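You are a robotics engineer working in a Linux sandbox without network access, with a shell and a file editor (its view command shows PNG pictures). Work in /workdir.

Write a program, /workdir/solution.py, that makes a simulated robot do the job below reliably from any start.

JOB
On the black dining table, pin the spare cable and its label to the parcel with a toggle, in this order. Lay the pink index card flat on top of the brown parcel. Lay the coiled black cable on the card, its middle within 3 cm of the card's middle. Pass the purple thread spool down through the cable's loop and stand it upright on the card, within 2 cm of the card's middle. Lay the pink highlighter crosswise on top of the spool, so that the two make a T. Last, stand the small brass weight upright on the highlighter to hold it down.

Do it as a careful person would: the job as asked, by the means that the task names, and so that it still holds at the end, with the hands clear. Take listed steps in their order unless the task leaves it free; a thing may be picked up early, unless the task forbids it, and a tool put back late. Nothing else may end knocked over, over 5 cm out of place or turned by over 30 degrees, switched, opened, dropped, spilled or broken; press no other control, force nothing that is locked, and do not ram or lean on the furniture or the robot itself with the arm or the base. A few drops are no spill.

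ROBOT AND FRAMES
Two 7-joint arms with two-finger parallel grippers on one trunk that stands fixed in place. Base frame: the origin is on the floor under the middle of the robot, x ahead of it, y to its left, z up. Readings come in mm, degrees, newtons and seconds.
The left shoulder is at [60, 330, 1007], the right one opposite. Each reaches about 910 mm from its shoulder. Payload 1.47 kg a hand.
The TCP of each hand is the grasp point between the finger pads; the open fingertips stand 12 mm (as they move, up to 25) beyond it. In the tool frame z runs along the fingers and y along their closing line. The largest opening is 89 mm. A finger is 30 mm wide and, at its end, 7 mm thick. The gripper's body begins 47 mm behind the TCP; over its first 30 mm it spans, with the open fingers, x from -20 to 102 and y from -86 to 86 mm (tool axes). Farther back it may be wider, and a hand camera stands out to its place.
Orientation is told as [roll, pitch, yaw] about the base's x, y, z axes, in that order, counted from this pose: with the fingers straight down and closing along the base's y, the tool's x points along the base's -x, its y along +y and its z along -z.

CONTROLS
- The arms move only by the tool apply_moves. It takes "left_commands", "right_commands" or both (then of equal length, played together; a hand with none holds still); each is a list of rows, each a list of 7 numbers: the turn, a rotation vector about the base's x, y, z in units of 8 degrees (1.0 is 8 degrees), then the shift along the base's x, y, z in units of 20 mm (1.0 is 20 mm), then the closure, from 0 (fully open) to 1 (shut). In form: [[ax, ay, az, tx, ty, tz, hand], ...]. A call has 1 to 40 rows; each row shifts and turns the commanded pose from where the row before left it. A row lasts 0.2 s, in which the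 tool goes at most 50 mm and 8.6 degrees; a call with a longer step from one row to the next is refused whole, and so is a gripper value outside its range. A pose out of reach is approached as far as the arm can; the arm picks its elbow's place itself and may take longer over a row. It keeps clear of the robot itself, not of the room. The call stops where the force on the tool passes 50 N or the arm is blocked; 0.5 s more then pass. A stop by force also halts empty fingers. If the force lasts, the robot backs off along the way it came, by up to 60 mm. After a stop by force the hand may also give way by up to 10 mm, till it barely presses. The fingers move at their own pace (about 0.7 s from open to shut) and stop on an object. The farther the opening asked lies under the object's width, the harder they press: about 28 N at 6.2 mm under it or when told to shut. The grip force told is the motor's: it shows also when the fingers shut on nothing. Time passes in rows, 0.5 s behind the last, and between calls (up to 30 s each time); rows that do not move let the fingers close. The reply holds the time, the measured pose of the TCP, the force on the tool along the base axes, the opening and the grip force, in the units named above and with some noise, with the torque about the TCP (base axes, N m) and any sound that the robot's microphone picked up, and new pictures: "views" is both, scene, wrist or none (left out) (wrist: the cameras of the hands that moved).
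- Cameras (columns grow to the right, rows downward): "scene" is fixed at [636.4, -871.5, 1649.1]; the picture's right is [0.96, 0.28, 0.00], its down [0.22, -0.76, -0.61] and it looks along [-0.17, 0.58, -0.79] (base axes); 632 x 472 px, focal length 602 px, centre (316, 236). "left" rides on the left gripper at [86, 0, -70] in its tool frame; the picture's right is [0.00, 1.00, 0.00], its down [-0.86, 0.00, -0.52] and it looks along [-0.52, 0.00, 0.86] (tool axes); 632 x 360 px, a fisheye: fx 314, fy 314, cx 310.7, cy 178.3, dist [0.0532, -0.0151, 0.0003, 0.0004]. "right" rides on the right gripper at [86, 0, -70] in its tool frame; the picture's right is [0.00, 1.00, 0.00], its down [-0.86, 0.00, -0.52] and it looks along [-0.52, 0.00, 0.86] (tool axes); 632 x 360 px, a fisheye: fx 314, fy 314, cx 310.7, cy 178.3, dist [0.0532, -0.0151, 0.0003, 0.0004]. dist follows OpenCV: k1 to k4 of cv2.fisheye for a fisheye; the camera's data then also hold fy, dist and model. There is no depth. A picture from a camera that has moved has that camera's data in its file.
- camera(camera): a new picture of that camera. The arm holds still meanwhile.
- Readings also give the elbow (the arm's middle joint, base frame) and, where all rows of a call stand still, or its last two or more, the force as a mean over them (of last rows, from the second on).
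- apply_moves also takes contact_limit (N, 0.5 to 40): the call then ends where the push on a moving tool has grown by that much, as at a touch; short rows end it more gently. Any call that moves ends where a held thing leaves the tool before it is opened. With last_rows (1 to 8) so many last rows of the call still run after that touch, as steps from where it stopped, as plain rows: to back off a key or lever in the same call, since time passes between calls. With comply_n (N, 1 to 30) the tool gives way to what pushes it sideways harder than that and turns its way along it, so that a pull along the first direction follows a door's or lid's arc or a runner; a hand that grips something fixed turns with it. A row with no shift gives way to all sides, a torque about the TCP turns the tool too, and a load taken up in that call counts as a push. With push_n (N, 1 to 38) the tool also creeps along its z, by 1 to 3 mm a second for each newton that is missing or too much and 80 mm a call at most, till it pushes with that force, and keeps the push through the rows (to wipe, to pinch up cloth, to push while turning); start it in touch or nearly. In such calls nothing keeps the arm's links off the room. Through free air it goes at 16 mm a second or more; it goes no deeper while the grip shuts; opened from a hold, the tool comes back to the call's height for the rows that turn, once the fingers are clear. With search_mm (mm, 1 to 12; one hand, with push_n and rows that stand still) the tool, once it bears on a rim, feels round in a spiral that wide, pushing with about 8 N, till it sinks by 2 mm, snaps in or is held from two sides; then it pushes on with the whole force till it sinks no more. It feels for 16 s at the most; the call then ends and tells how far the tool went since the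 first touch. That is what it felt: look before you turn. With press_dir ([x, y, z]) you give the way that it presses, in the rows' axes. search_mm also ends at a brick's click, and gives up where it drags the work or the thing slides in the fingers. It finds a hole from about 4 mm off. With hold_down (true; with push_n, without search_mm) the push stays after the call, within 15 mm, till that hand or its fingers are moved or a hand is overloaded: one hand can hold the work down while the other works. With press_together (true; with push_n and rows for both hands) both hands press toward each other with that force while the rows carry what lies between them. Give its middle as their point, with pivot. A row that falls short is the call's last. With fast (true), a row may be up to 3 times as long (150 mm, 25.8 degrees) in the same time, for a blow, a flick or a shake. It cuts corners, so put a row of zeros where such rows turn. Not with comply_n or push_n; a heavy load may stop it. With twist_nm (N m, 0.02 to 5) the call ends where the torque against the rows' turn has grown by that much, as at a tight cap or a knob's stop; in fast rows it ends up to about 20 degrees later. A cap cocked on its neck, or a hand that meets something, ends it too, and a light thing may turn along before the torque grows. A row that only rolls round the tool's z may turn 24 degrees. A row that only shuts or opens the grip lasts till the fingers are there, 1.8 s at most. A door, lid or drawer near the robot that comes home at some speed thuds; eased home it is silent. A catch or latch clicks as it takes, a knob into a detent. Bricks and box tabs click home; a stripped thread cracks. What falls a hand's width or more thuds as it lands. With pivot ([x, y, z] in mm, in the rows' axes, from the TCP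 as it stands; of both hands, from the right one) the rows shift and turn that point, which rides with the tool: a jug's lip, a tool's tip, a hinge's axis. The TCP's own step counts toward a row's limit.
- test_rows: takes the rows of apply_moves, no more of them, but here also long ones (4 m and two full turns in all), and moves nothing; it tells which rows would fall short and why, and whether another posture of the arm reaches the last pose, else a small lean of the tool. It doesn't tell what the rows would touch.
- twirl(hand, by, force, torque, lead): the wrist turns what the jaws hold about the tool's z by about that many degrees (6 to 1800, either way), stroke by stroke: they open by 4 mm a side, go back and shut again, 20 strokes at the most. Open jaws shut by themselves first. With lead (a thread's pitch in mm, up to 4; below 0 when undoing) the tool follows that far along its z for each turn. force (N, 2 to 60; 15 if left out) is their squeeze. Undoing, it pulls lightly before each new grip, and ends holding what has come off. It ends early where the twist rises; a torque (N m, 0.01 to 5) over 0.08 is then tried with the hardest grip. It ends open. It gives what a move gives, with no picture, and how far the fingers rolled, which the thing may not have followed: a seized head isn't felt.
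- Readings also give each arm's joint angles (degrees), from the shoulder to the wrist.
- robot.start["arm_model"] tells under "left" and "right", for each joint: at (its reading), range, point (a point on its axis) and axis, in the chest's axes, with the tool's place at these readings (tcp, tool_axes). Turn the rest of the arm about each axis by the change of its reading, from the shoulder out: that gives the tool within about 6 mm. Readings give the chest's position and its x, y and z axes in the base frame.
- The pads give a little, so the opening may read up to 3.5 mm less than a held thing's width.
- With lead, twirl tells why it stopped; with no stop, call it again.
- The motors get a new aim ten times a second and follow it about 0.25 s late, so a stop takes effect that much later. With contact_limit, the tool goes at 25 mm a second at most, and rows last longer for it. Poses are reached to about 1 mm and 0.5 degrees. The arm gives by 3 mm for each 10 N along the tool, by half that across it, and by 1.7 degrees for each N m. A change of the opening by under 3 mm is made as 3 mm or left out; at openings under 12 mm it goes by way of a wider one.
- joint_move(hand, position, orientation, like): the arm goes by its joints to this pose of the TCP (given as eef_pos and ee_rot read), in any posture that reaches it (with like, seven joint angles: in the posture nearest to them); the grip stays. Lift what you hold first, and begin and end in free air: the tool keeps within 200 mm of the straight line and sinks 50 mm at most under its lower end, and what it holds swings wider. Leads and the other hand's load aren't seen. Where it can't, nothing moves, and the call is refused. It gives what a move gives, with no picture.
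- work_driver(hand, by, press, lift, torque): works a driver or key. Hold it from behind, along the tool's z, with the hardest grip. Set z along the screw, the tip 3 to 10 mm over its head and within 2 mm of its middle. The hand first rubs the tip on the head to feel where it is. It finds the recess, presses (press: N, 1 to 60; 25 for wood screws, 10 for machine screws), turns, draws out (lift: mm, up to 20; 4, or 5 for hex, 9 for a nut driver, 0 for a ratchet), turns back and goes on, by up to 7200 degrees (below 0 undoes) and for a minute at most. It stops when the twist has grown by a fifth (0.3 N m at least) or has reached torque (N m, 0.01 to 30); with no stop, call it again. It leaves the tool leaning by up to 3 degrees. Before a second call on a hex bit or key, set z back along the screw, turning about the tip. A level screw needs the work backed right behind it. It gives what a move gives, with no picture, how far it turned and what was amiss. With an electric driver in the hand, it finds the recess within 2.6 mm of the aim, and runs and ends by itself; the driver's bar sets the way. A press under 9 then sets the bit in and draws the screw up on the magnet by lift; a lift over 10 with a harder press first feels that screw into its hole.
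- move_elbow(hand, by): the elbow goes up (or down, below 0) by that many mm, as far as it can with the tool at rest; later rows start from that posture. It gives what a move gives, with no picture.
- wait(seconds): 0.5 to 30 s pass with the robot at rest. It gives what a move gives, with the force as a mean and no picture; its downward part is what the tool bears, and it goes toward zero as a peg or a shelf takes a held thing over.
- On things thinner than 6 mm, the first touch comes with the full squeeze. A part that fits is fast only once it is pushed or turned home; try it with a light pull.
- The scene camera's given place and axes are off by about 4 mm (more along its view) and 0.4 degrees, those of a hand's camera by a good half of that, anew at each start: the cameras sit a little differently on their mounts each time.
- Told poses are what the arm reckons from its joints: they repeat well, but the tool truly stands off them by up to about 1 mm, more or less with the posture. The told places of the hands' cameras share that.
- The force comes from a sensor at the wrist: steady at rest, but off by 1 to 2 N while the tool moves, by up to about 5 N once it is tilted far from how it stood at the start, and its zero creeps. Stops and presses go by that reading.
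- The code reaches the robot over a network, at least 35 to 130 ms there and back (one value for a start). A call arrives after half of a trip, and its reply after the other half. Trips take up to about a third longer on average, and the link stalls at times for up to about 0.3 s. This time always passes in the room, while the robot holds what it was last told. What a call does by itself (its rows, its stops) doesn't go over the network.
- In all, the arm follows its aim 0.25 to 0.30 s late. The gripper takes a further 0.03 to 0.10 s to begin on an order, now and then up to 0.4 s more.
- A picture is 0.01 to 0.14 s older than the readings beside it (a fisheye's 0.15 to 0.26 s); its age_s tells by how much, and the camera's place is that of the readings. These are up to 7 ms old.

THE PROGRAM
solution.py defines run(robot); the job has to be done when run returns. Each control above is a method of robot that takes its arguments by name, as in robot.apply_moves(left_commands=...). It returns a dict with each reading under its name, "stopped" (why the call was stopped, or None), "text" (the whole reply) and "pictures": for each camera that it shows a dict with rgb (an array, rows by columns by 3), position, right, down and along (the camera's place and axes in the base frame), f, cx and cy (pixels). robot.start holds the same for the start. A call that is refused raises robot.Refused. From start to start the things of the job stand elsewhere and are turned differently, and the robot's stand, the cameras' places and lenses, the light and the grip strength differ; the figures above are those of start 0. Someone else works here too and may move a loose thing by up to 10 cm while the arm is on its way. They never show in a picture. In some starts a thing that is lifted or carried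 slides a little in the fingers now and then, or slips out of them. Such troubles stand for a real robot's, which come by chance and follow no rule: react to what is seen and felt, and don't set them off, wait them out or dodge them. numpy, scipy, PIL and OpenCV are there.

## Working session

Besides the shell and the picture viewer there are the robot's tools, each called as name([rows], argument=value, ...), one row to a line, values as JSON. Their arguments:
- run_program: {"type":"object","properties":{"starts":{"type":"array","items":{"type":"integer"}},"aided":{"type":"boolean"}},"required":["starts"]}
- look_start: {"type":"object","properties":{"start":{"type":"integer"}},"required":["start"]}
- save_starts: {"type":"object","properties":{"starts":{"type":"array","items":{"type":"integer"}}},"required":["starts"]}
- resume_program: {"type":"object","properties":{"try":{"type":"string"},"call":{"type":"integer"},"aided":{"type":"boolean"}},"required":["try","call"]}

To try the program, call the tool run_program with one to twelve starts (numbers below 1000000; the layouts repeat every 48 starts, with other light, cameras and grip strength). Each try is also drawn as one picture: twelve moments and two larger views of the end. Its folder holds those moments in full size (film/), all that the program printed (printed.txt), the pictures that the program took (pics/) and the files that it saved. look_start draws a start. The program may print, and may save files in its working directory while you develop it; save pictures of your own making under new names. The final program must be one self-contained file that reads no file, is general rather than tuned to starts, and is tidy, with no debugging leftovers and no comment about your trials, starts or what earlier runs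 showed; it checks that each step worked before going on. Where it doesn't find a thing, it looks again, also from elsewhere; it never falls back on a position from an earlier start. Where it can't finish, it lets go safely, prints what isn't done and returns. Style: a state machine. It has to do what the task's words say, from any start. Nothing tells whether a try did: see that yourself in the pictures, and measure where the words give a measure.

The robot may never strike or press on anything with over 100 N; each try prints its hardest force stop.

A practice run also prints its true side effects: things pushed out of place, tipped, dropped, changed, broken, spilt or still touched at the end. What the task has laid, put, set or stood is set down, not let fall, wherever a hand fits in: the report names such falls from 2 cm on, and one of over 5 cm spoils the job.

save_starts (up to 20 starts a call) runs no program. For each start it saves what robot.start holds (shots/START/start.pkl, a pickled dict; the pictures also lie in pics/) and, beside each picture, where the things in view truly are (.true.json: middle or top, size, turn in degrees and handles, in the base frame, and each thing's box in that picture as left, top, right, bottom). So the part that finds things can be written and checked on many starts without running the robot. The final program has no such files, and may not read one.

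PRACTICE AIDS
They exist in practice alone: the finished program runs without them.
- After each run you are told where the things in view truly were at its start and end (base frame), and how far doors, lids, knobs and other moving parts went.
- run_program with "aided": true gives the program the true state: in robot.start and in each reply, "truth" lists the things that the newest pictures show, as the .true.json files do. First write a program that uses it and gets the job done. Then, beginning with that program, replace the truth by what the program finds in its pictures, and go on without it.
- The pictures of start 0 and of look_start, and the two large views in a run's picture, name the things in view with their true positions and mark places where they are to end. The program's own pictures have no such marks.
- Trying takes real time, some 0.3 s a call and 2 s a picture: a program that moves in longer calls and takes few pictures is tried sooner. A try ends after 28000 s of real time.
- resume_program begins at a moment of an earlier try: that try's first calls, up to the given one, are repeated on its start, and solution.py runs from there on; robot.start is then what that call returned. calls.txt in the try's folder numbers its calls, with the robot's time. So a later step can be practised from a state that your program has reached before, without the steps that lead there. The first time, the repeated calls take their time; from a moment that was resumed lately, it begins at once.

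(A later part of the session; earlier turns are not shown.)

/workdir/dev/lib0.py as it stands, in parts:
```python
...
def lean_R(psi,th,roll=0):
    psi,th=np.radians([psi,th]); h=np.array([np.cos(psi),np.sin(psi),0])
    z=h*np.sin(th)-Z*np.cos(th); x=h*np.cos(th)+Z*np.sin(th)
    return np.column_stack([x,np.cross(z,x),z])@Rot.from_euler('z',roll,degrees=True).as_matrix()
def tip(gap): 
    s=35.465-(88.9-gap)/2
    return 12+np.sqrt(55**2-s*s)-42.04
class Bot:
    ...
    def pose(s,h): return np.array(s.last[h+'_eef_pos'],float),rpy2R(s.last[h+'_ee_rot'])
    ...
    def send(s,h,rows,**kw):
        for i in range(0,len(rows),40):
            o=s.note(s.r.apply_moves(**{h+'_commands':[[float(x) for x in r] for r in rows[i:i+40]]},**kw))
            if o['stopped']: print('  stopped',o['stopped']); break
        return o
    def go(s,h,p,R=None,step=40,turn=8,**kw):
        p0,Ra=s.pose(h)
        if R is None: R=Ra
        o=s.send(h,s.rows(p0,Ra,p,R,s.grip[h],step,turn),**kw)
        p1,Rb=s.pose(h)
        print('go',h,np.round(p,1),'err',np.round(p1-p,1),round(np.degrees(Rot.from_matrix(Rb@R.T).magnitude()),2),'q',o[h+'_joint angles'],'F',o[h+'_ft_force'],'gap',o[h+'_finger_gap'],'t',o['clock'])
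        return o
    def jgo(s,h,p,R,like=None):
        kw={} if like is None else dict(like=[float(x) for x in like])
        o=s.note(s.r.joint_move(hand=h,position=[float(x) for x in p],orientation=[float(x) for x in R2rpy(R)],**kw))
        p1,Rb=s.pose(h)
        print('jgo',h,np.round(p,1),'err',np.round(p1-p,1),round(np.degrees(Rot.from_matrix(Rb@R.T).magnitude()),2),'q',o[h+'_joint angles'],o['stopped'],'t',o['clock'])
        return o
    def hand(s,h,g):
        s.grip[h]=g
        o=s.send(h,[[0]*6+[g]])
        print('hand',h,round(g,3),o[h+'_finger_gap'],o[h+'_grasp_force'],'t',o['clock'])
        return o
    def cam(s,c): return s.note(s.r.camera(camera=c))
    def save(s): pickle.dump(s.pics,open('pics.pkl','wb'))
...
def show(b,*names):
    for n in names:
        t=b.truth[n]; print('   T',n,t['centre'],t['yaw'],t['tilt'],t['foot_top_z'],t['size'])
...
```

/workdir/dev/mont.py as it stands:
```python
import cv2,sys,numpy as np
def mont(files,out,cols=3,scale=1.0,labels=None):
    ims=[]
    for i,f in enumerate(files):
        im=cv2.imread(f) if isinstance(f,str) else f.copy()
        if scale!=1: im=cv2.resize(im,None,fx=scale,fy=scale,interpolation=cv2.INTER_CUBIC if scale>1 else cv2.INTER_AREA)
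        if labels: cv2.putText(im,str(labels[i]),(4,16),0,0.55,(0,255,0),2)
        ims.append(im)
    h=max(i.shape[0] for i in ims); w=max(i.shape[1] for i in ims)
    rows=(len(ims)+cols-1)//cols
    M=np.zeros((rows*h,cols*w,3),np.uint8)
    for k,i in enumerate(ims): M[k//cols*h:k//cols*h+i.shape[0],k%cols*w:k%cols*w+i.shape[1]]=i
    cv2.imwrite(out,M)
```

View /workdir/view/a.png

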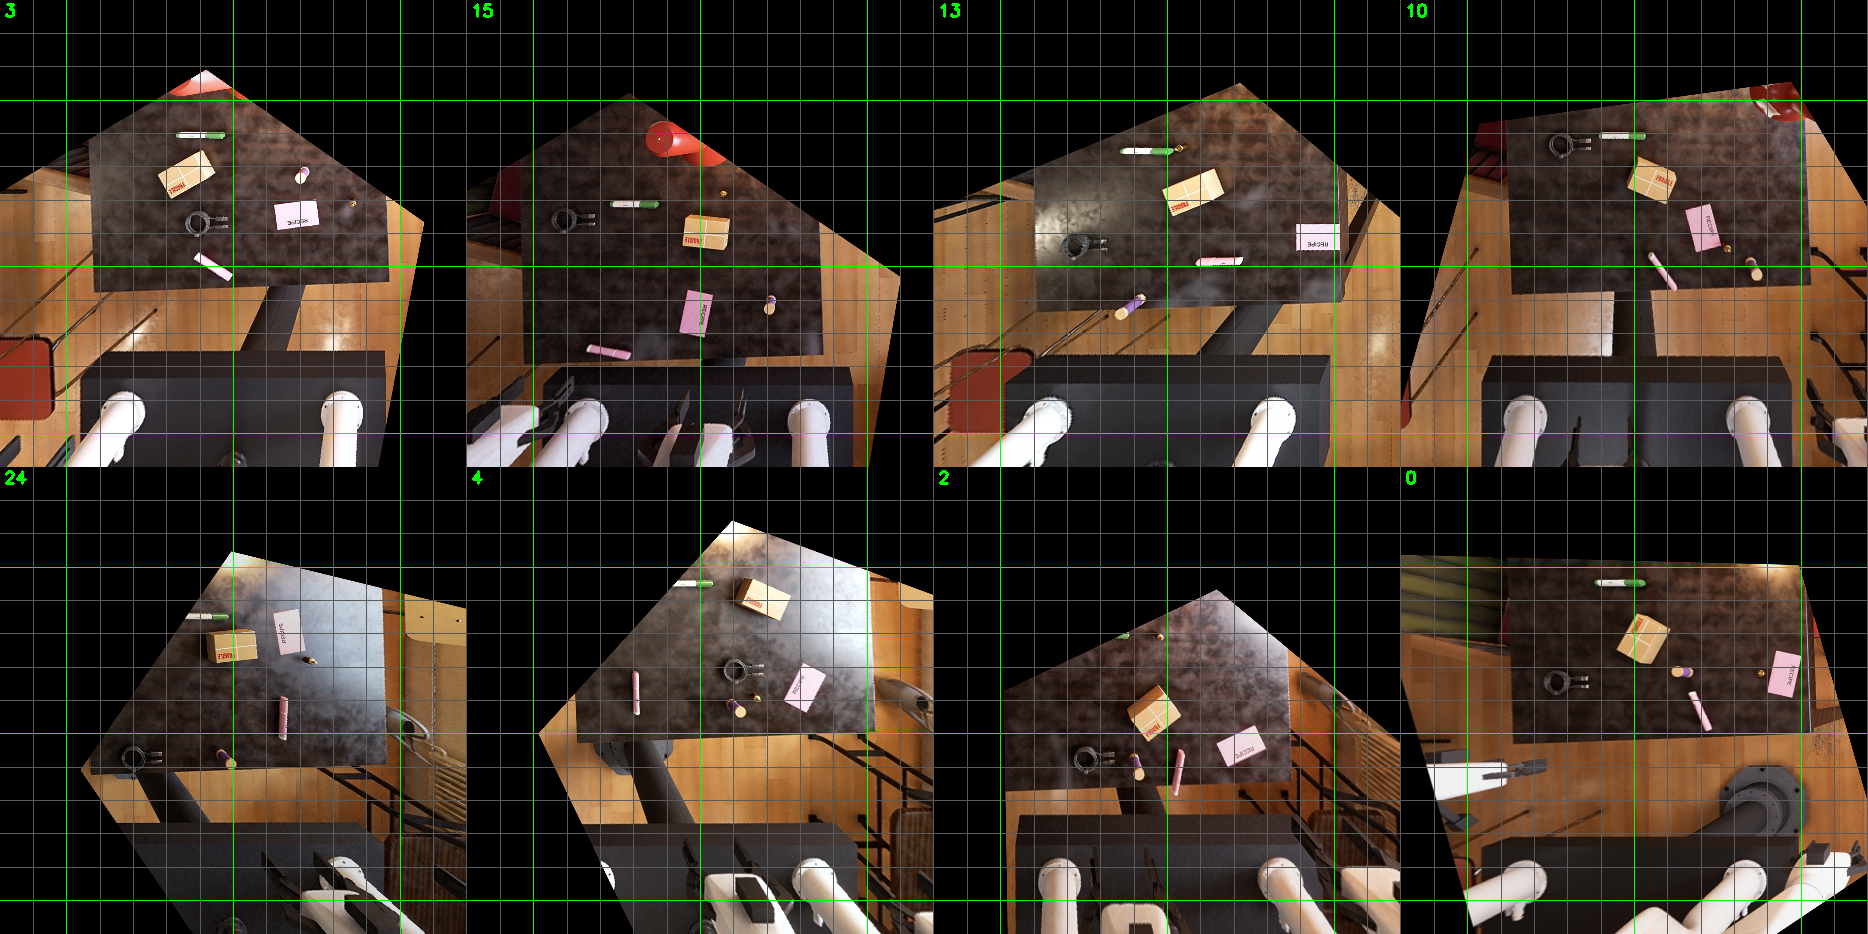

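```bash
cd /workdir; cat >> dev/lib0.py <<'E'
def rod(a,t):
    K=np.array([[0,-a[2],a[1]],[a[2],0,-a[0]],[-a[1],a[0],0]])
    return np.eye(3)+np.sin(t)*K+(1-np.cos(t))*K@K
class Kin:
    def __init__(s,start,h):
        m=start['arm_model'][h]; c=np.array(start['chest position'])
        s.at=np.array(m['at']); s.rng=np.array(m['range']); s.pt=np.array(m['point'])+c; s.ax=np.array(m['axis'])
        s.ax/=np.linalg.norm(s.ax,axis=1)[:,None]
        s.tcp=np.array(m['tcp'])+c; s.R=np.array(m['tool_axes']).T
    def fk(s,q):
        R=np.eye(3); t=np.zeros(3); P=[];A=[]
        for i in range(7):
            P.append(R@s.pt[i]+t); A.append(R@s.ax[i])
            Ri=rod(s.ax[i],np.radians(q[i]-s.at[i]))
            t=t+R@(s.pt[i]-Ri@s.pt[i]); R=R@Ri
        return R@s.tcp+t,R@s.R,np.array(P),np.array(A)
    def ik(s,p,R,q,n=60):
        q=np.array(q,float)
        for i in range(n):
            pp,RR,P,A=s.fk(q)
            e=np.r_[(p-pp)/300,Rot.from_matrix(R@RR.T).as_rotvec()]
            if np.linalg.norm(e)<1e-3: return q
            J=np.vstack([np.cross(A,pp-P).T/300,A.T])
            dq=J.T@np.linalg.solve(J@J.T+1e-3*np.eye(6),e)
            dq*=min(1,.4/np.abs(dq).max())
            q=np.clip(q+np.degrees(dq),s.rng[:,0]+3,s.rng[:,1]-3)
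        return None
E
python3 - <<'E'
import sys; sys.path.insert(0,'dev')
from lib0 import *
np.set_printoptions(suppress=True,precision=0,linewidth=200)
s=pickle.load(open('shots/3/start.pkl','rb'))
k=Kin(s,'right')
print(k.fk([24.6, -30.4, -18.1, 142.1, -20.3, 37.4, 19.2])[0])
print(k.fk([0,0,0,0,0,0,0]))
rng=np.random.default_rng(0)
for name,p,R in [('near',[430,-200,741],lean_R(30,90,90)),('near0',[430,-200,741],lean_R(0,90,90)),('right',[560,-480,741],lean_R(70,90,90)),('place',[750,100,800],lean_R(30,65,90))]:
    print(name)
    for i in range(14):
        q=k.ik(np.array(p,float),R,[0,20,0,100,0,0,0]+rng.uniform(-1,1,7)*[60,40,60,30,170,90,170])
        if q is not None:
            P=k.fk(q)[2]; print(q,'elbow',P[3],'wrist',P[4],'fl',P[6])
E
```

```text
[ 500. -300. 1049.]
(array([ -41., -330., 1889.]), array([[-1., -0.,  0.],
       [ 0., -1., -0.],
       [ 0., -0.,  1.]]), array([[  60., -330., 1007.],
       [  60., -330., 1007.],
       [  60., -330., 1300.],
       [ 113., -330., 1300.],
       [  35., -330., 1642.],
       [  35., -330., 1642.],
       [ -41., -330., 1739.]]), array([[ 0.,  0.,  1.],
       [ 0.,  1.,  0.],
       [ 0., -0.,  1.],
       [ 0.,  1.,  0.],
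       [ 0., -0.,  1.],
       [ 0.,  1.,  0.],
       [ 0., -0.,  1.]]))
near
[ 29.  53. -15. 160. 168. 124. -85.] elbow [ 299. -215. 1141.] wrist [ 213. -317.  817.] fl [ 300. -275.  741.]
[  48.   58.  -20.  160. -172.  124.  -68.] elbow [ 258. -138. 1119.] wrist [ 202. -299.  812.] fl [ 300. -275.  741.]
[  48.   58.  -20.  160. -172.  124.  -68.] elbow [ 258. -138. 1119.] wrist [ 202. -299.  812.] fl [ 300. -275.  741.]
[  48.   58.  -20.  160. -172.  124.  -68.] elbow [ 258. -138. 1119.] wrist [ 202. -299.  812.] fl [ 300. -275.  741.]
[  48.   58.  -20.  160. -172.  124.  -68.] elbow [ 258. -138. 1119.] wrist [ 202. -299.  812.] fl [ 300. -275.  741.]
[  48.   58.  -20.  160. -172.  124.  -68.] elbow [ 258. -138. 1119.] wrist [ 202. -299.  812.] fl [ 300. -275.  741.]
[   2.   50.   -3.  158.  147.  116. -103.] elbow [ 319. -322. 1153.] wrist [ 225. -338.  815.] fl [ 300. -275.  741.]
[-41.  94.  23. 141. -61. -92.  31.] elbow [ 292. -504.  938.] wrist [ 184. -267.  702.] fl [ 300. -275.  741.]
near0
[ -19.   68.   30.  158.  172.  129. -122.] elbow [ 341. -400. 1076.] wrist [ 183. -241.  805.] fl [ 280. -200.  741.]
[ -31.   74.   30.  157.  156.  126. -135.] elbow [ 326. -458. 1042.] wrist [ 183. -254.  795.] fl [ 280. -200.  741.]
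[ 72.  86. -16. 138.  66. -92. 137.] elbow [163. -53. 975.] wrist [ 183. -256.  689.] fl [ 280. -200.  741.]
[ 72.  86. -16. 138.  66. -92. 137.] elbow [163. -53. 975.] wrist [ 183. -256.  689.] fl [ 280. -200.  741.]
[ -19.   68.   30.  158.  172.  129. -122.] elbow [ 341. -399. 1076.] wrist [ 183. -241.  805.] fl [ 280. -200.  741.]
[  17.   53.   20.  156. -146.  121.  -89.] elbow [ 307. -235. 1144.] wrist [ 183. -199.  817.] fl [ 280. -200.  741.]
[ 72.  86. -16. 138.  66. -92. 137.] elbow [163. -53. 975.] wrist [ 183. -256.  689.] fl [ 280. -200.  741.]
[ 72.  86. -16. 138.  66. -92. 137.] elbow [163. -53. 975.] wrist [ 183. -256.  689.] fl [ 280. -200.  741.]
[ 72.  86. -16. 138.  66. -92. 137.] elbow [163. -53. 975.] wrist [ 183. -256.  689.] fl [ 280. -200.  741.]
[ 72.  86. -16. 138.  66. -92. 137.] elbow [163. -53. 975.] wrist [ 183. -256.  689.] fl [ 280. -200.  741.]
[ -40.   80.   30.  156.  145.  121. -144.] elbow [ 303. -502. 1012.] wrist [ 183. -262.  785.] fl [ 280. -200.  741.]
[ -23.   70.   30.  158.  166.  128. -127.] elbow [ 337. -422. 1064.] wrist [ 183. -246.  802.] fl [ 280. -200.  741.]
[   5.   57.   25.  157. -157.  126.  -98.] elbow [ 328. -282. 1128.] wrist [ 183. -210.  816.] fl [ 280. -200.  741.]
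right
[-44.  69.  -0.  81.  69. 102. -62.] elbow [ 270. -533. 1065.] wrist [ 442. -700.  808.] fl [ 509. -621.  741.]
[-21.  76. -34.  80.  96. 124. -64.] elbow [ 325. -462. 1037.] wrist [ 445. -701.  810.] fl [ 509. -621.  741.]
[-56.  70.  16.  82.  56.  92. -58.] elbow [ 236. -564. 1060.] wrist [ 438. -698.  805.] fl [ 509. -621.  741.]
place
[ 61.  75. -44.  61. 154.  13. -19.] elbow [ 235.  -93. 1048.] wrist [530.  56. 927.] fl [632.  32. 863.]
[ 43.  67. -17.  56. 172.   6. -65.] elbow [ 281. -143. 1077.] wrist [566.  30. 967.] fl [632.  32. 863.]
[ 62.  75. -46.  62. 153.  13. -17.] elbow [ 233.  -90. 1045.] wrist [528.  56. 925.] fl [632.  32. 863.]
[ 43.  67. -17.  56. 172.   6. -65.] elbow [ 281. -143. 1077.] wrist [566.  30. 967.] fl [632.  32. 863.]
[  33.   65.   -3.   56. -172.    6.  -95.] elbow [ 302. -174. 1083.] wrist [587.  -1. 973.] fl [632.  32. 863.]
[ 40.  69. -15.  75.  -3. -29. 107.] elbow [ 292. -153. 1063.] wrist [541. -47. 838.] fl [632.  32. 863.]
[  33.   65.   -3.   56. -172.    6.  -95.] elbow [ 302. -174. 1083.] wrist [587.  -1. 973.] fl [632.  32. 863.]
[ 44.  71. -25.  75. -10. -29. 123.] elbow [ 284. -141. 1057.] wrist [554. -61. 846.] fl [632.  32. 863.]
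[ 29.  69.   9.  74.  12. -29.  73.] elbow [ 311. -180. 1063.] wrist [519.  -8. 838.] fl [632.  32. 863.]
[ 44.  67. -18.  56. 171.   6. -63.] elbow [ 279. -140. 1076.] wrist [564.  33. 966.] fl [632.  32. 863.]
[-114.  -80.  125.   64.  151.   17.   -5.] elbow [ 217.  -78. 1026.] wrist [521.  55. 910.] fl [632.  32. 863.]
[ 16.  77.  42.  69.  27. -34.  28.] elbow [ 333. -216. 1037.] wrist [510.  39. 872.] fl [632.  32. 863.]
[ 15.  78.  46.  69.  28. -34.  24.] elbow [ 335. -219. 1032.] wrist [510.  42. 876.] fl [632.  32. 863.]
[ 17.  76.  40.  70.  26. -33.  32.] elbow [ 332. -214. 1040.] wrist [509.  36. 868.] fl [632.  32. 863.]
```

```bash
cd /workdir; cat > dev/e3.py <<'E'
def run(robot):
    b=Bot(robot)
    T={k:np.array(v['centre']) for k,v in b.truth.items()}
    b.jgo('right',[500,-200,950],lean_R(-30,10),like=[0,0,0,110,0,60,0])
    b.jgo('left',[500,150,1000],lean_R(-60,31),like=[0,0,0,110,0,60,0])
    h='right'; N='index card'
    b.hand(h,.55)
    R=lean_R(-83,0); c=T[N]; p=np.array([c[0],c[1],742+tip(40)])
    b.go(h,p+[0,0,60],R); b.go(h,p+[0,0,6],R,step=15)
    o=b.go(h,p+[0,0,-4],R,step=1.5,contact_limit=2); b.cam(h); show(b,N)
    p,_=b.pose(h)
    o=b.go(h,p+[-50,-40,0],R,step=8,push_n=4); b.cam(h); show(b,N)
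    p,_=b.pose(h)
    o=b.go(h,[560,-300,p[2]],lean_R(-88,0),step=12,push_n=4); b.cam(h); show(b,N)
    p,_=b.pose(h)
    o=b.go(h,[560,-435,p[2]],lean_R(-88,0),step=12); b.cam(h); show(b,N)
    b.go(h,[560,-435,p[2]+80],lean_R(-88,0),step=12); b.cam(h); show(b,N)
    b.go(h,[560,-435,900],lean_R(-88,20)); b.cam(h); show(b,N)
    b.jgo(h,[540,-560,880],lean_R(70,90,90),like=[-44,60,0,90,69,102,-62]); b.cam(h); b.cam('scene')
    b.go('left',[560,-150,950],lean_R(-90,60)); b.cam('left')
    b.save()
E
cat dev/lib0.py dev/e3.py > solution.py
```

```text
(no output)
```

run_program(starts=[3], aided=true)

```text
start 3: the program ran to its end; ended at 32 s after 22 calls; force stops 0; side effects: none; picture: runs/006_start3/film.png
truly, at the start (base frame, mm): index card middle [658.0, -193.0, 741.0], turned 97.0 degrees; small parcel middle [790.0, 125.0, 757.0], turned 119.0 degrees; coiled cable middle [636.0, 82.0, 747.0], turned -90.0 degrees; thread spool middle [787.0, -216.0, 760.0], turned -99.0 degrees; highlighter middle [506.0, 54.0, 748.0], turned -122.0 degrees; brass weight middle [700.0, -363.0, 753.0], turned -126.0 degrees
truly, at the end (base frame, mm): index card middle [591.0, -401.0, 741.0], turned 92.0 degrees; small parcel middle [790.0, 125.0, 757.0], turned 119.0 degrees; coiled cable middle [636.0, 82.0, 747.0], turned -90.0 degrees; thread spool middle [787.0, -216.0, 760.0], turned -99.0 degrees; highlighter middle [506.0, 54.0, 748.0], turned -122.0 degrees; brass weight middle [700.0, -363.0, 753.0], turned -126.0 degrees
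jgo right [ 500 -200  950] err [-0.4  0.   0. ] 0.13 q [-30.0, -8.4, 48.1, 128.0, -1.7, 50.9, 49.0] None t 4.5
jgo left [ 500  150 1000] err [0.  0.  0.3] 0.17 q [47.9, -16.6, -30.7, 135.6, 20.7, 37.6, -57.7] None t 7.2
hand right 0.55 39.7 0.1 t 8.4
go right [ 658.  -193.   825.8] err [ 1.   0.4 -0.2] 0.14 q [-12.0, 41.3, 32.4, 88.6, -24.8, 57.5, 110.6] F [0.0, 0.3, 0.4] gap 39.7 t 10.4
go right [ 658.  -193.   771.8] err [-0.2 -0.4  0.6] 0.1 q [-11.6, 46.1, 31.0, 90.2, -28.3, 51.7, 112.5] F [0.1, 0.3, 0.2] gap 39.7 t 11.8
  stopped stopped in row 7 (right hand): the force on the tool changed by as much as was asked; the commanded pose now lies on the row's line, as far along as the tool got
go right [ 658.  -193.   761.8] err [-0.8  0.1  4.9] 0.1 q [-11.3, 46.5, 30.7, 90.4, -28.5, 51.1, 112.7] F [0.1, 0.0, 0.3] gap 39.7 t 13.8
   T index card [658.0, -193.0, 741.0] 98.0 0 [740.0, 742.0] [127.0, 76.0, 2.0]
go right [ 607.2 -232.9  766.7] err [ 0.6  0.5 -0.5] 0.51 q [-18.8, 37.2, 31.7, 107.0, -27.2, 43.1, 110.8] F [0.7, 0.9, 3.5] gap 39.9 t 16.3
   T index card [626.0, -224.0, 741.0] 98.0 0 [740.0, 742.0] [127.0, 76.0, 2.0]
go right [ 560.  -300.   766.2] err [-0.2 -0.6  0. ] 0.2 q [-27.2, 28.2, 30.9, 120.7, -23.8, 37.0, 108.2] F [0.3, 0.0, 5.1] gap 39.9 t 18.5
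   T index card [591.0, -284.0, 741.0] 92.0 0 [740.0, 742.0] [127.0, 76.0, 2.0]
go right [ 560.  -435.   766.2] err [-0.4  1.1  0.1] 0.1 q [-39.8, 29.1, 28.7, 118.5, -22.4, 37.7, 91.8] F [0.6, 2.0, 4.8] gap 39.9 t 21.6
   T index card [592.0, -400.0, 741.0] 92.0 0 [740.0, 742.0] [127.0, 76.0, 2.0]
go right [ 560.  -435.   846.2] err [-0.6 -1.3 -2.1] 0.32 q [-42.5, 19.7, 32.3, 116.6, -14.2, 47.7, 86.2] F [0.0, 0.1, -0.1] gap 39.7 t 23.7
   T index card [591.0, -401.0, 741.0] 92.0 0 [740.0, 742.0] [127.0, 76.0, 2.0]
go right [ 560 -435  900] err [ 1.1 -0.5  0.6] 0.19 q [-31.9, 12.3, 28.9, 116.5, -32.2, 55.1, 103.5] F [0.3, 0.0, -0.1] gap 39.7 t 25.0
   T index card [591.0, -401.0, 741.0] 92.0 0 [740.0, 742.0] [127.0, 76.0, 2.0]
jgo right [ 540 -560  880] err [-0.1 -0.4  0.1] 0.14 q [-51.4, 55.6, -0.7, 80.1, 66.5, 111.9, -50.5] None t 29.0
go left [ 560 -150  950] err [0.9 0.7 0.6] 0.1 q [52.6, 32.0, -25.5, 95.8, 89.6, 57.1, -113.5] F [0.0, 0.2, 2.4] gap 88.8 t 32.2
```

```bash
cd /workdir; cat > dev/m.py <<'E'
#!/usr/bin/env python3
# usage: m.py run [cam] [first] [last] [cols] [scale]
import sys,glob; sys.path.insert(0,'/workdir/dev')
from mont import *
a=sys.argv[1:]+[None]*6
d=sorted(glob.glob('/workdir/runs/%03d_*'%int(a[0])))[0]
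f=sorted(glob.glob(d+'/pics/*_%s.png'%(a[1] or '*')))
f=[x for x in f if int(a[2] or 1)<=int(x.split('/')[-1].split('_')[0])<=int(a[3] or 9999)]
mont(f,'/workdir/view/a.png',int(a[4] or 3),float(a[5] or 1),[x.split('/')[-1][:-4] for x in f]); print(len(f))
E
python3 dev/m.py 6 '*' 1 999 3 0.8
```

```text
9
```

View /workdir/view/a.png

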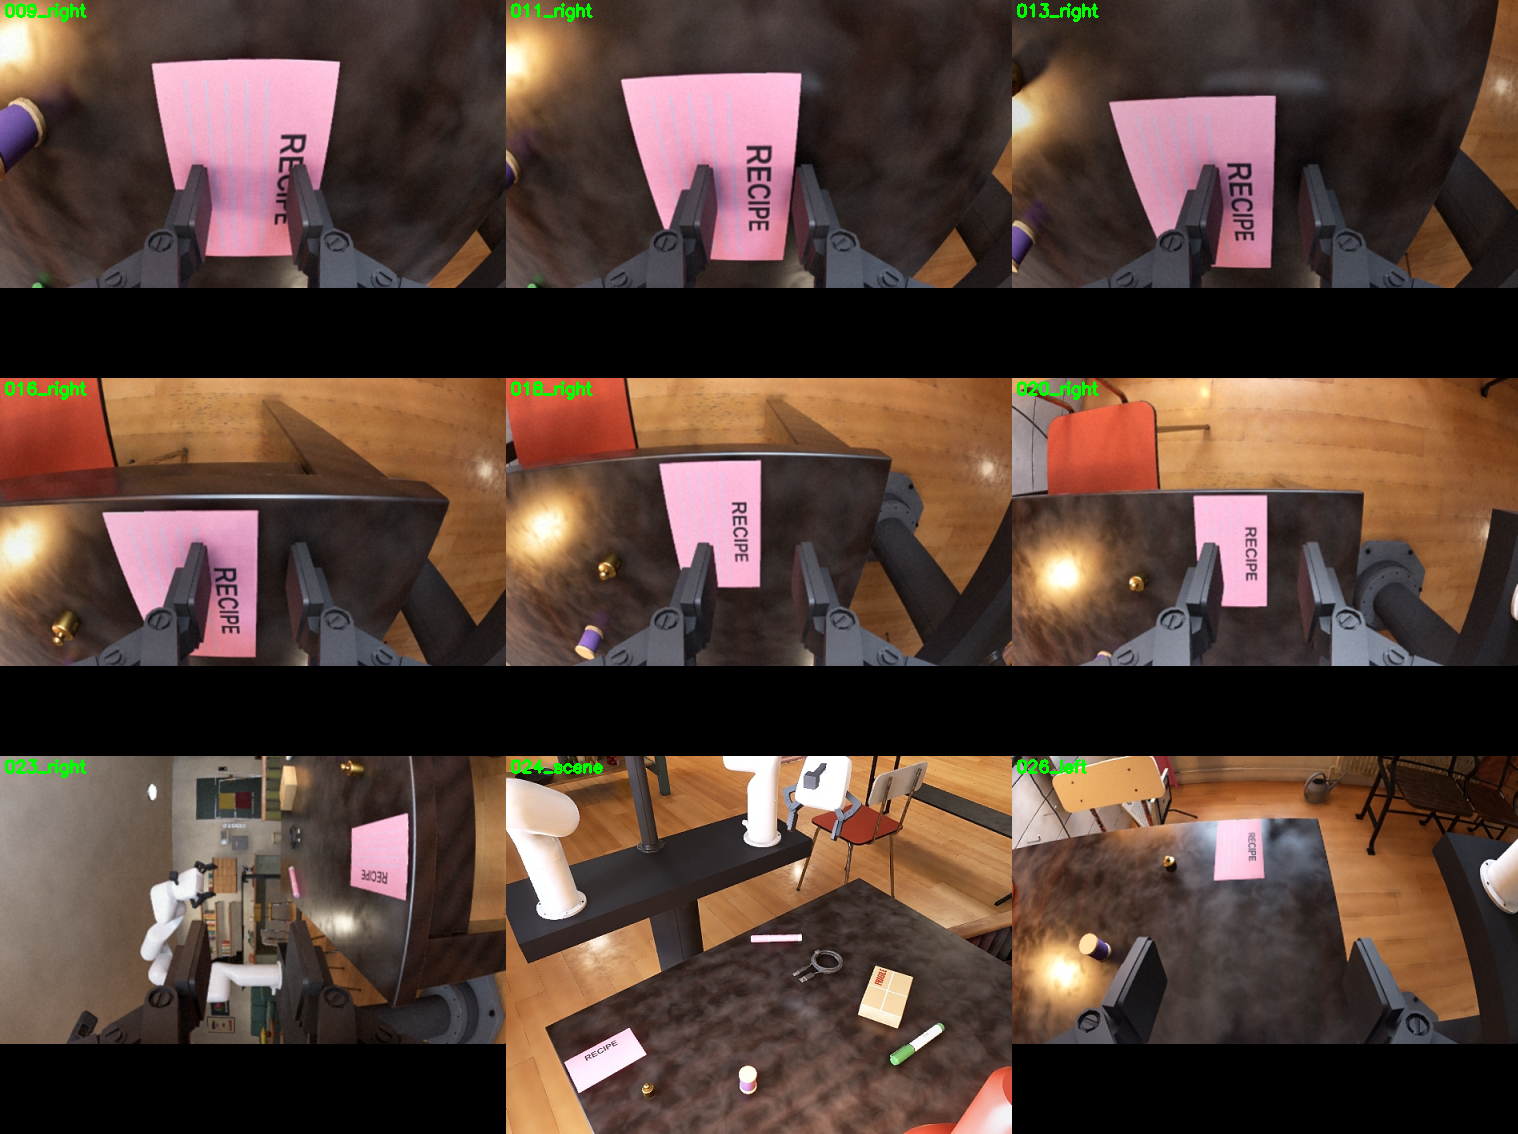

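```bash
cd /workdir; cat > dev/e4.py <<'E'
import io,contextlib
def run(robot):
    b=Bot(robot)
    b.jgo('right',[500,-200,950],lean_R(0,10),like=[0,0,0,110,0,60,0])
    b.jgo('left',[500,350,1050],lean_R(0,31),like=[0,0,0,110,0,60,0])
    h='right'; N='index card'
    sg=-1
    for gap,th,f,st,mode in [(40,0,8,8,1),(40,0,15,8,1),(40,0,2,8,1),(40,0,4,3,1),(40,0,8,3,1),(40,0,8,25,1),(40,0,8,8,0),(40,20,4,8,1),(40,20,8,8,1),(40,40,8,8,1),(2,0,8,8,1),(2,25,8,8,1),(60,20,8,8,1),(60,20,3,8,0)]:
      with contextlib.redirect_stdout(io.StringIO()):
        b.hand(h,1-gap/89)
        R=lean_R(7,th); c=np.array(b.truth[N]['centre']); y0=b.truth[N]['yaw']
        corner=R[:,2]*tip(gap)-R[:,0]*15*(th>0)
        p=np.array([c[0],c[1],742])-corner
        b.go(h,p+[0,0,20],R); b.go(h,p+[0,0,4],R,step=15)
        o=b.go(h,p+[0,0,-4],R,step=1.5,contact_limit=2)
        zc=b.pose(h)[0][2]-p[2]
        o=b.send(h,[[0]*6+[b.grip[h]]]*5,push_n=f)
        p,_=b.pose(h)
        d=np.array([45,40,0])*sg; sg=-sg
        o=b.go(h,p+d,R,step=st,**(dict(push_n=f) if mode else {})); F=o['right_ft_force']
        p1,_=b.pose(h)
        b.go(h,p1+[0,0,25],R); b.cam(h)
        c1=np.array(b.truth[N]['centre'])
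      print(gap,th,f,st,mode,'zc %.1f'%zc,'hand',np.round(p1-p,1),'card',c1-c,b.truth[N]['yaw']-y0,'F',F)
E
cat dev/lib0.py dev/e4.py > solution.py
```

```text
(no output)
```

run_program(starts=[3], aided=true)

```text
start 3: the program ran to its end; ended at 147 s after 114 calls; force stops 0; side effects: none; picture: runs/007_start3/film.png
truly, at the start (base frame, mm): index card middle [658.0, -193.0, 741.0], turned 97.0 degrees; small parcel middle [790.0, 125.0, 757.0], turned 119.0 degrees; coiled cable middle [636.0, 82.0, 747.0], turned -90.0 degrees; thread spool middle [787.0, -216.0, 760.0], turned -99.0 degrees; highlighter middle [506.0, 54.0, 748.0], turned -122.0 degrees; brass weight middle [700.0, -363.0, 753.0], turned -126.0 degrees
truly, at the end (base frame, mm): index card middle [708.0, -163.0, 741.0], turned 94.0 degrees; small parcel middle [790.0, 125.0, 757.0], turned 119.0 degrees; coiled cable middle [636.0, 82.0, 747.0], turned -90.0 degrees; thread spool middle [787.0, -216.0, 760.0], turned -99.0 degrees; highlighter middle [506.0, 54.0, 748.0], turned -122.0 degrees; brass weight middle [700.0, -363.0, 753.0], turned -126.0 degrees; marker pen middle [901.0, 90.0, 749.0], turned -90.0 degrees; orange reading lamp middle [1150.0, -280.0, 957.0], turned -142.0 degrees
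truly, parts that move: reading lamp switch slides from 0 (shut) to 4 (open) mm: -0 at the start, -0 to -0 on the way, -0 at the end
jgo right [ 500 -200  950] err [-0.3 -0.5  0.3] 0.16 q [23.3, -7.6, -5.6, 131.0, -5.1, 47.1, 21.0] None t 3.9
jgo left [ 500  350 1050] err [0.2 0.3 0. ] 0.26 q [-23.6, -30.6, 18.5, 142.2, 20.1, 37.3, -17.8] None t 7.3
40 0 8 8 1 zc 0.6 hand [-41.2 -38.5  -0.3] card [43. 53.  0.] 3.0 F [4.2, 2.5, 8.0]
40 0 15 8 1 zc 1.0 hand [43.9 37.  -0.1] card [45. 36.  0.] 0.0 F [-2.9, -4.2, 13.0]
40 0 2 8 1 zc 1.1 hand [-45.6 -40.9  -0.1] card [-30. -24.   0.] -1.0 F [-0.1, 0.5, 1.0]
40 0 4 3 1 zc 0.9 hand [30.8 27.9  0.1] card [31. 25.  0.] 0.0 F [-1.3, -1.0, 3.9]
40 0 8 3 1 zc 1.1 hand [-41.5 -37.4  -0.4] card [-41. -38.   0.] 0.0 F [2.1, 2.6, 8.1]
40 0 8 25 1 zc 0.8 hand [40.8 36.  -0.1] card [37. 28.  0.] 0.0 F [-2.0, -2.2, 7.0]
40 0 8 8 0 zc 0.8 hand [-42.9 -38.7  -0.3] card [-43. -36.   0.] -1.0 F [1.7, 2.1, 7.7]
40 20 4 8 1 zc 0.7 hand [43.3 40.2  0.4] card [20. 14.  0.] 0.0 F [0.0, -0.2, 0.0]
40 20 8 8 1 zc 0.9 hand [-37.4 -36.2  -0.4] card [-35. -34.   0.] -1.0 F [3.6, 3.4, 11.8]
40 40 8 8 1 zc 0.6 hand [40.1 39.2  0.7] card [26. 20.  0.] -1.0 F [0.2, -0.1, -0.1]
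2 0 8 8 1 zc 0.5 hand [-43.5 -37.6   0. ] card [-42. -36.   0.] 0.0 F [1.8, 2.6, 6.9]
2 25 8 8 1 zc 0.8 hand [41.5 39.4  0.5] card [39. 30.  0.] 0.0 F [-0.7, -0.9, 3.0]
60 20 8 8 1 zc 0.8 hand [-36.6 -35.8  -0.8] card [-35. -32.   0.] -1.0 F [4.1, 3.6, 12.3]
60 20 3 8 0 zc 0.9 hand [45.2 39.6 -0.3] card [35. 24.  0.] -1.0 F [-0.9, -1.5, 4.5]
```

```bash
cd /workdir; head -20 runs/007_start3/calls.txt | cut -c1-150; cat >> dev/lib0.py <<'E'
def drag(b,h,target,R,gap=40,f=8,dyaw=0):
    N='index card'; b.hand(h,1-gap/89)
    corner=R[:,2]*tip(gap)-R[:,0]*15*(R[2,0]>0.01)
    c=np.array(b.truth[N]['centre']); b.go(h,np.array([c[0],c[1],790])-corner,R); b.cam(h)
    c=np.array(b.truth[N]['centre']); p=np.array([c[0],c[1],742])-corner
    b.go(h,p+[0,0,20],R); b.go(h,p+[0,0,4],R,step=15)
    b.go(h,p+[0,0,-4],R,step=1.5,contact_limit=2)
    b.send(h,[[0]*6+[b.grip[h]]]*5,push_n=f,press_dir=[0,0,-1])
    p,_=b.pose(h)
    R1=Rot.from_euler('z',dyaw,degrees=True).as_matrix()@R
    b.go(h,p+[target[0]-c[0],target[1]-c[1],0],R1,step=7,turn=3,push_n=f,press_dir=[0,0,-1])
    p1,_=b.pose(h)
    b.go(h,p1+[0,0,60],R1); b.cam(h); show(b,N)
E
cat > dev/e5.py <<'E'
def run(robot):
    b=Bot(robot)
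    b.jgo('right',[500,-200,950],lean_R(0,10),like=[0,0,0,110,0,60,0])
    b.jgo('left',[560,-50,950],lean_R(-90,60),like=[52,32,-25,95,89,57,-113])
    h='right'; N='index card'
    drag(b,h,[560,-330],lean_R(-83,0),dyaw=-5)
    drag(b,h,[560,-438],lean_R(-88,0),dyaw=92-b.truth[N]['yaw'])
    c=np.array(b.truth[N]['centre'])
    b.go(h,[560,-435,900],lean_R(-88,20)); b.cam(h)
    b.hand(h,1-24/89)
    R=lean_R(80,90,90); z=R[:,2]
    e=np.array([c[0],c[1]-63,741]) # edge middle
    tp=e+z*20-z*25
    b.jgo(h,tp-z*40+[0,0,120],R,like=[-44,60,0,90,69,102,-62])
    b.go(h,tp-z*40,R,step=20); b.cam(h)
    b.go(h,tp,R,step=5,contact_limit=4); b.cam(h); b.cam('left')
    b.hand(h,1); b.cam(h); show(b,N)
    b.go(h,tp+[0,0,100],R,step=10); b.cam(h); b.cam('left'); show(b,N)
    b.go(h,tp+[0,50,150],lean_R(60,65,90),step=20); b.cam(h); b.cam('left'); show(b,N); b.cam('scene')
E
cat dev/lib0.py dev/e5.py > solution.py; python3 dev/m.py 7 right 1 20 2 0.7
```

```text
1 3.9 s joint_move
2 7.3 s joint_move
3 8.6 s apply_moves
4 10.4 s apply_moves
5 11.4 s apply_moves
6 12.8 s apply_moves
7 14.4 s apply_moves
8 16.6 s apply_moves
9 17.6 s apply_moves
10 17.6 s camera
11 18.5 s apply_moves
12 19.9 s apply_moves
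13 20.9 s apply_moves
14 22.4 s apply_moves
15 24.2 s apply_moves
16 26.5 s apply_moves
17 27.6 s apply_moves
18 27.7 s camera
19 28.5 s apply_moves
20 29.5 s apply_moves
1
```

View /workdir/view/a.png

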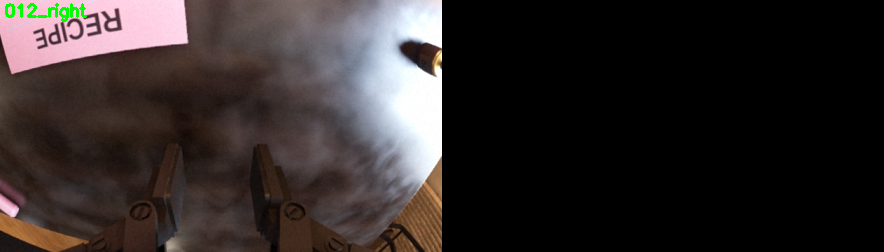

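run_program(starts=[3], aided=true)

```text
start 3: the program ran to its end; ended at 50 s after 40 calls; force stops 1, the hardest at 50 N; side effects: card is still touched; picture: runs/008_start3/film.png
truly, at the start (base frame, mm): index card middle [658.0, -193.0, 741.0], turned 97.0 degrees; small parcel middle [790.0, 125.0, 757.0], turned 119.0 degrees; coiled cable middle [636.0, 82.0, 747.0], turned -90.0 degrees; thread spool middle [787.0, -216.0, 760.0], turned -99.0 degrees; highlighter middle [506.0, 54.0, 748.0], turned -122.0 degrees; brass weight middle [700.0, -363.0, 753.0], turned -126.0 degrees
truly, at the end (base frame, mm): index card middle [588.0, -392.0, 863.0], turned 73.0 degrees; small parcel middle [790.0, 125.0, 757.0], turned 119.0 degrees; coiled cable middle [636.0, 82.0, 747.0], turned -90.0 degrees; thread spool middle [787.0, -216.0, 760.0], turned -99.0 degrees; highlighter middle [506.0, 54.0, 748.0], turned -122.0 degrees; brass weight middle [700.0, -363.0, 753.0], turned -126.0 degrees; marker pen middle [901.0, 90.0, 749.0], turned -90.0 degrees
, 121.5, 9.3, 33.6, 81.1] F [2.0, 2.8, 8.1] gap 40.3 t 21.0
go right [ 563.6 -328.5  826. ] err [-3.4 -2.5 -5.2] 0.93 q [13.4, 18.5, -14.0, 119.7, 6.3, 43.4, 83.6] F [0.3, -0.1, 0.4] gap 39.7 t 22.2
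   T index card [578.0, -323.0, 741.0] 94.0 0 [740.0, 742.0] [127.0, 76.0, 2.0]
hand right 0.551 39.7 0.1 t 23.1
go right [ 578.  -323.   813.8] err [-0.3  0.1 -0.2] 0.32 q [13.5, 21.8, -13.3, 116.3, 7.2, 43.0, 83.9] F [-0.1, 0.1, 0.0] gap 39.7 t 23.9
go right [ 578.  -323.   785.8] err [0.4 0.  0.1] 0.2 q [12.9, 24.9, -12.6, 117.0, 8.5, 39.0, 83.0] F [-0.2, 0.2, -0.1] gap 39.7 t 24.8
go right [ 578.  -323.   769.8] err [-0.3 -0.1  0.1] 0.14 q [12.6, 26.8, -12.2, 117.2, 9.2, 36.9, 82.5] F [-0.1, 0.0, 0.4] gap 39.7 t 25.9
  stopped stopped in row 5 (right hand): the force on the tool passed its limit at 50 N (the readings are from after the stop); the commanded pose is now the measured one
go right [ 578.  -323.   761.8] err [ 0.1 -0.1  4.9] 0.14 q [12.6, 27.3, -12.1, 117.2, 9.3, 36.5, 82.4] F [-0.1, 0.1, 0.1] gap 39.7 t 27.4
go right [ 561.5 -438.   766.2] err [ 0.9  1.7 -0.2] 0.68 q [2.0, 26.7, -14.3, 118.8, 11.5, 35.1, 69.6] F [0.9, 3.5, 7.6] gap 39.9 t 33.0
go right [ 562.4 -436.3  826. ] err [-3.2 -2.7 -5.2] 0.79 q [3.7, 20.2, -16.8, 117.5, 8.0, 43.9, 72.6] F [-0.3, 0.2, -0.1] gap 39.7 t 34.0
   T index card [566.0, -433.0, 741.0] 92.0 0 [740.0, 742.0] [127.0, 76.0, 2.0]
go right [ 560 -435  900] err [ 0.6 -0.4  1.2] 0.49 q [17.2, 11.2, -23.0, 117.9, -20.4, 50.5, 95.4] F [0.0, 0.3, 0.1] gap 39.7 t 35.5
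hand right 0.73 23.5 0.1 t 36.6
jgo right [ 558.2 -540.3  861. ] err [ 0.1 -0.6 -0.6] 0.14 q [-61.3, 68.5, 24.3, 65.7, 46.2, 107.6, -40.6] None t 40.1
go right [ 558.2 -540.3  741. ] err [0.2 1.1 0.1] 0.17 q [-57.1, 88.5, 22.7, 46.7, 42.2, 109.0, -43.5] F [0.1, 0.2, 0.0] gap 23.5 t 41.9
go right [ 565.1 -500.9  741. ] err [-0.2 -0.8  0.8] 0.37 q [-56.7, 81.7, 22.9, 60.4, 43.3, 101.9, -47.9] F [0.0, 0.4, 0.1] gap 23.5 t 44.3
hand right 1 2.3 18.1 t 45.7
   T index card [567.0, -433.0, 741.0] 92.0 0 [740.0, 743.0] [127.0, 76.0, 2.0]
go right [ 565.1 -500.9  841. ] err [ 0.3  0.5 -0.6] 0.3 q [-59.9, 66.3, 24.9, 73.9, 46.7, 101.7, -44.2] F [0.0, 0.2, -0.2] gap 2.3 t 48.4
   T index card [568.0, -432.0, 841.0] 92.0 0 [839.0, 842.0] [127.0, 76.0, 2.0]
go right [ 565.1 -450.9  891. ] err [0.2 0.4 0.6] 0.33 q [-59.0, 25.5, 25.4, 116.1, 61.0, 67.3, -44.6] F [0.0, 0.0, 0.2] gap 2.3 t 50.1
   T index card [588.0, -392.0, 863.0] 73.0 25 [833.0, 894.0] [127.0, 76.0, 2.0]
```

```bash
cd /workdir
python3 dev/m.py 8 '*' 30 999 3 0.8; head -20 runs/008_start3/printed.txt | cut -c1-220
```

```text
9
jgo right [ 500 -200  950] err [ 0.  -0.4  0.2] 0.1 q [22.7, -7.4, -5.0, 130.7, -5.0, 47.3, 20.8] None t 3.9
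jgo left [560 -50 950] err [ 0.2  0.  -0.1] 0.21 q [44.6, 23.5, -25.4, 107.2, 84.6, 62.4, -119.7] None t 6.4
hand right 0.551 39.7 0.0 t 7.7
go right [ 658.  -193.   813.8] err [ 0.7  0.8 -0.2] 0.14 q [20.1, 37.7, -8.8, 90.3, 6.7, 52.4, 92.0] F [0.2, 0.4, 0.0] gap 39.7 t 10.5
go right [ 658.  -193.   785.8] err [0.1 0.4 1.2] 0.28 q [19.8, 39.9, -8.5, 91.3, 7.2, 49.1, 91.3] F [0.2, 0.7, 0.7] gap 39.7 t 11.4
go right [ 658.  -193.   769.8] err [-0.5 -0.4 -1.4] 0.37 q [19.5, 41.8, -8.3, 91.3, 7.8, 47.5, 91.4] F [-0.2, 0.0, 0.2] gap 39.7 t 12.4
  stopped stopped in row 4 (right hand): the force on the tool changed by as much as was asked; the commanded pose now lies on the row's line, as far along as the tool got
go right [ 658.  -193.   761.8] err [-0.2 -0.5  4.9] 0.14 q [19.6, 42.1, -8.3, 91.1, 7.6, 47.5, 91.4] F [-0.2, -0.1, 1.1] gap 39.7 t 13.8
go right [ 561.1 -330.4  766.4] err [ 2.5  1.9 -0.4] 0.9 q [12.0, 24.9, -11.9, 121.5, 9.3, 33.6, 81.1] F [2.0, 2.8, 8.1] gap 40.3 t 21.0
go right [ 563.6 -328.5  826. ] err [-3.4 -2.5 -5.2] 0.93 q [13.4, 18.5, -14.0, 119.7, 6.3, 43.4, 83.6] F [0.3, -0.1, 0.4] gap 39.7 t 22.2
   T index card [578.0, -323.0, 741.0] 94.0 0 [740.0, 742.0] [127.0, 76.0, 2.0]
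hand right 0.551 39.7 0.1 t 23.1
go right [ 578.  -323.   813.8] err [-0.3  0.1 -0.2] 0.32 q [13.5, 21.8, -13.3, 116.3, 7.2, 43.0, 83.9] F [-0.1, 0.1, 0.0] gap 39.7 t 23.9
go right [ 578.  -323.   785.8] err [0.4 0.  0.1] 0.2 q [12.9, 24.9, -12.6, 117.0, 8.5, 39.0, 83.0] F [-0.2, 0.2, -0.1] gap 39.7 t 24.8
go right [ 578.  -323.   769.8] err [-0.3 -0.1  0.1] 0.14 q [12.6, 26.8, -12.2, 117.2, 9.2, 36.9, 82.5] F [-0.1, 0.0, 0.4] gap 39.7 t 25.9
  stopped stopped in row 5 (right hand): the force on the tool passed its limit at 50 N (the readings are from after the stop); the commanded pose is now the measured one
go right [ 578.  -323.   761.8] err [ 0.1 -0.1  4.9] 0.14 q [12.6, 27.3, -12.1, 117.2, 9.3, 36.5, 82.4] F [-0.1, 0.1, 0.1] gap 39.7 t 27.4
go right [ 561.5 -438.   766.2] err [ 0.9  1.7 -0.2] 0.68 q [2.0, 26.7, -14.3, 118.8, 11.5, 35.1, 69.6] F [0.9, 3.5, 7.6] gap 39.9 t 33.0
go right [ 562.4 -436.3  826. ] err [-3.2 -2.7 -5.2] 0.79 q [3.7, 20.2, -16.8, 117.5, 8.0, 43.9, 72.6] F [-0.3, 0.2, -0.1] gap 39.7 t 34.0
   T index card [566.0, -433.0, 741.0] 92.0 0 [740.0, 742.0] [127.0, 76.0, 2.0]
```

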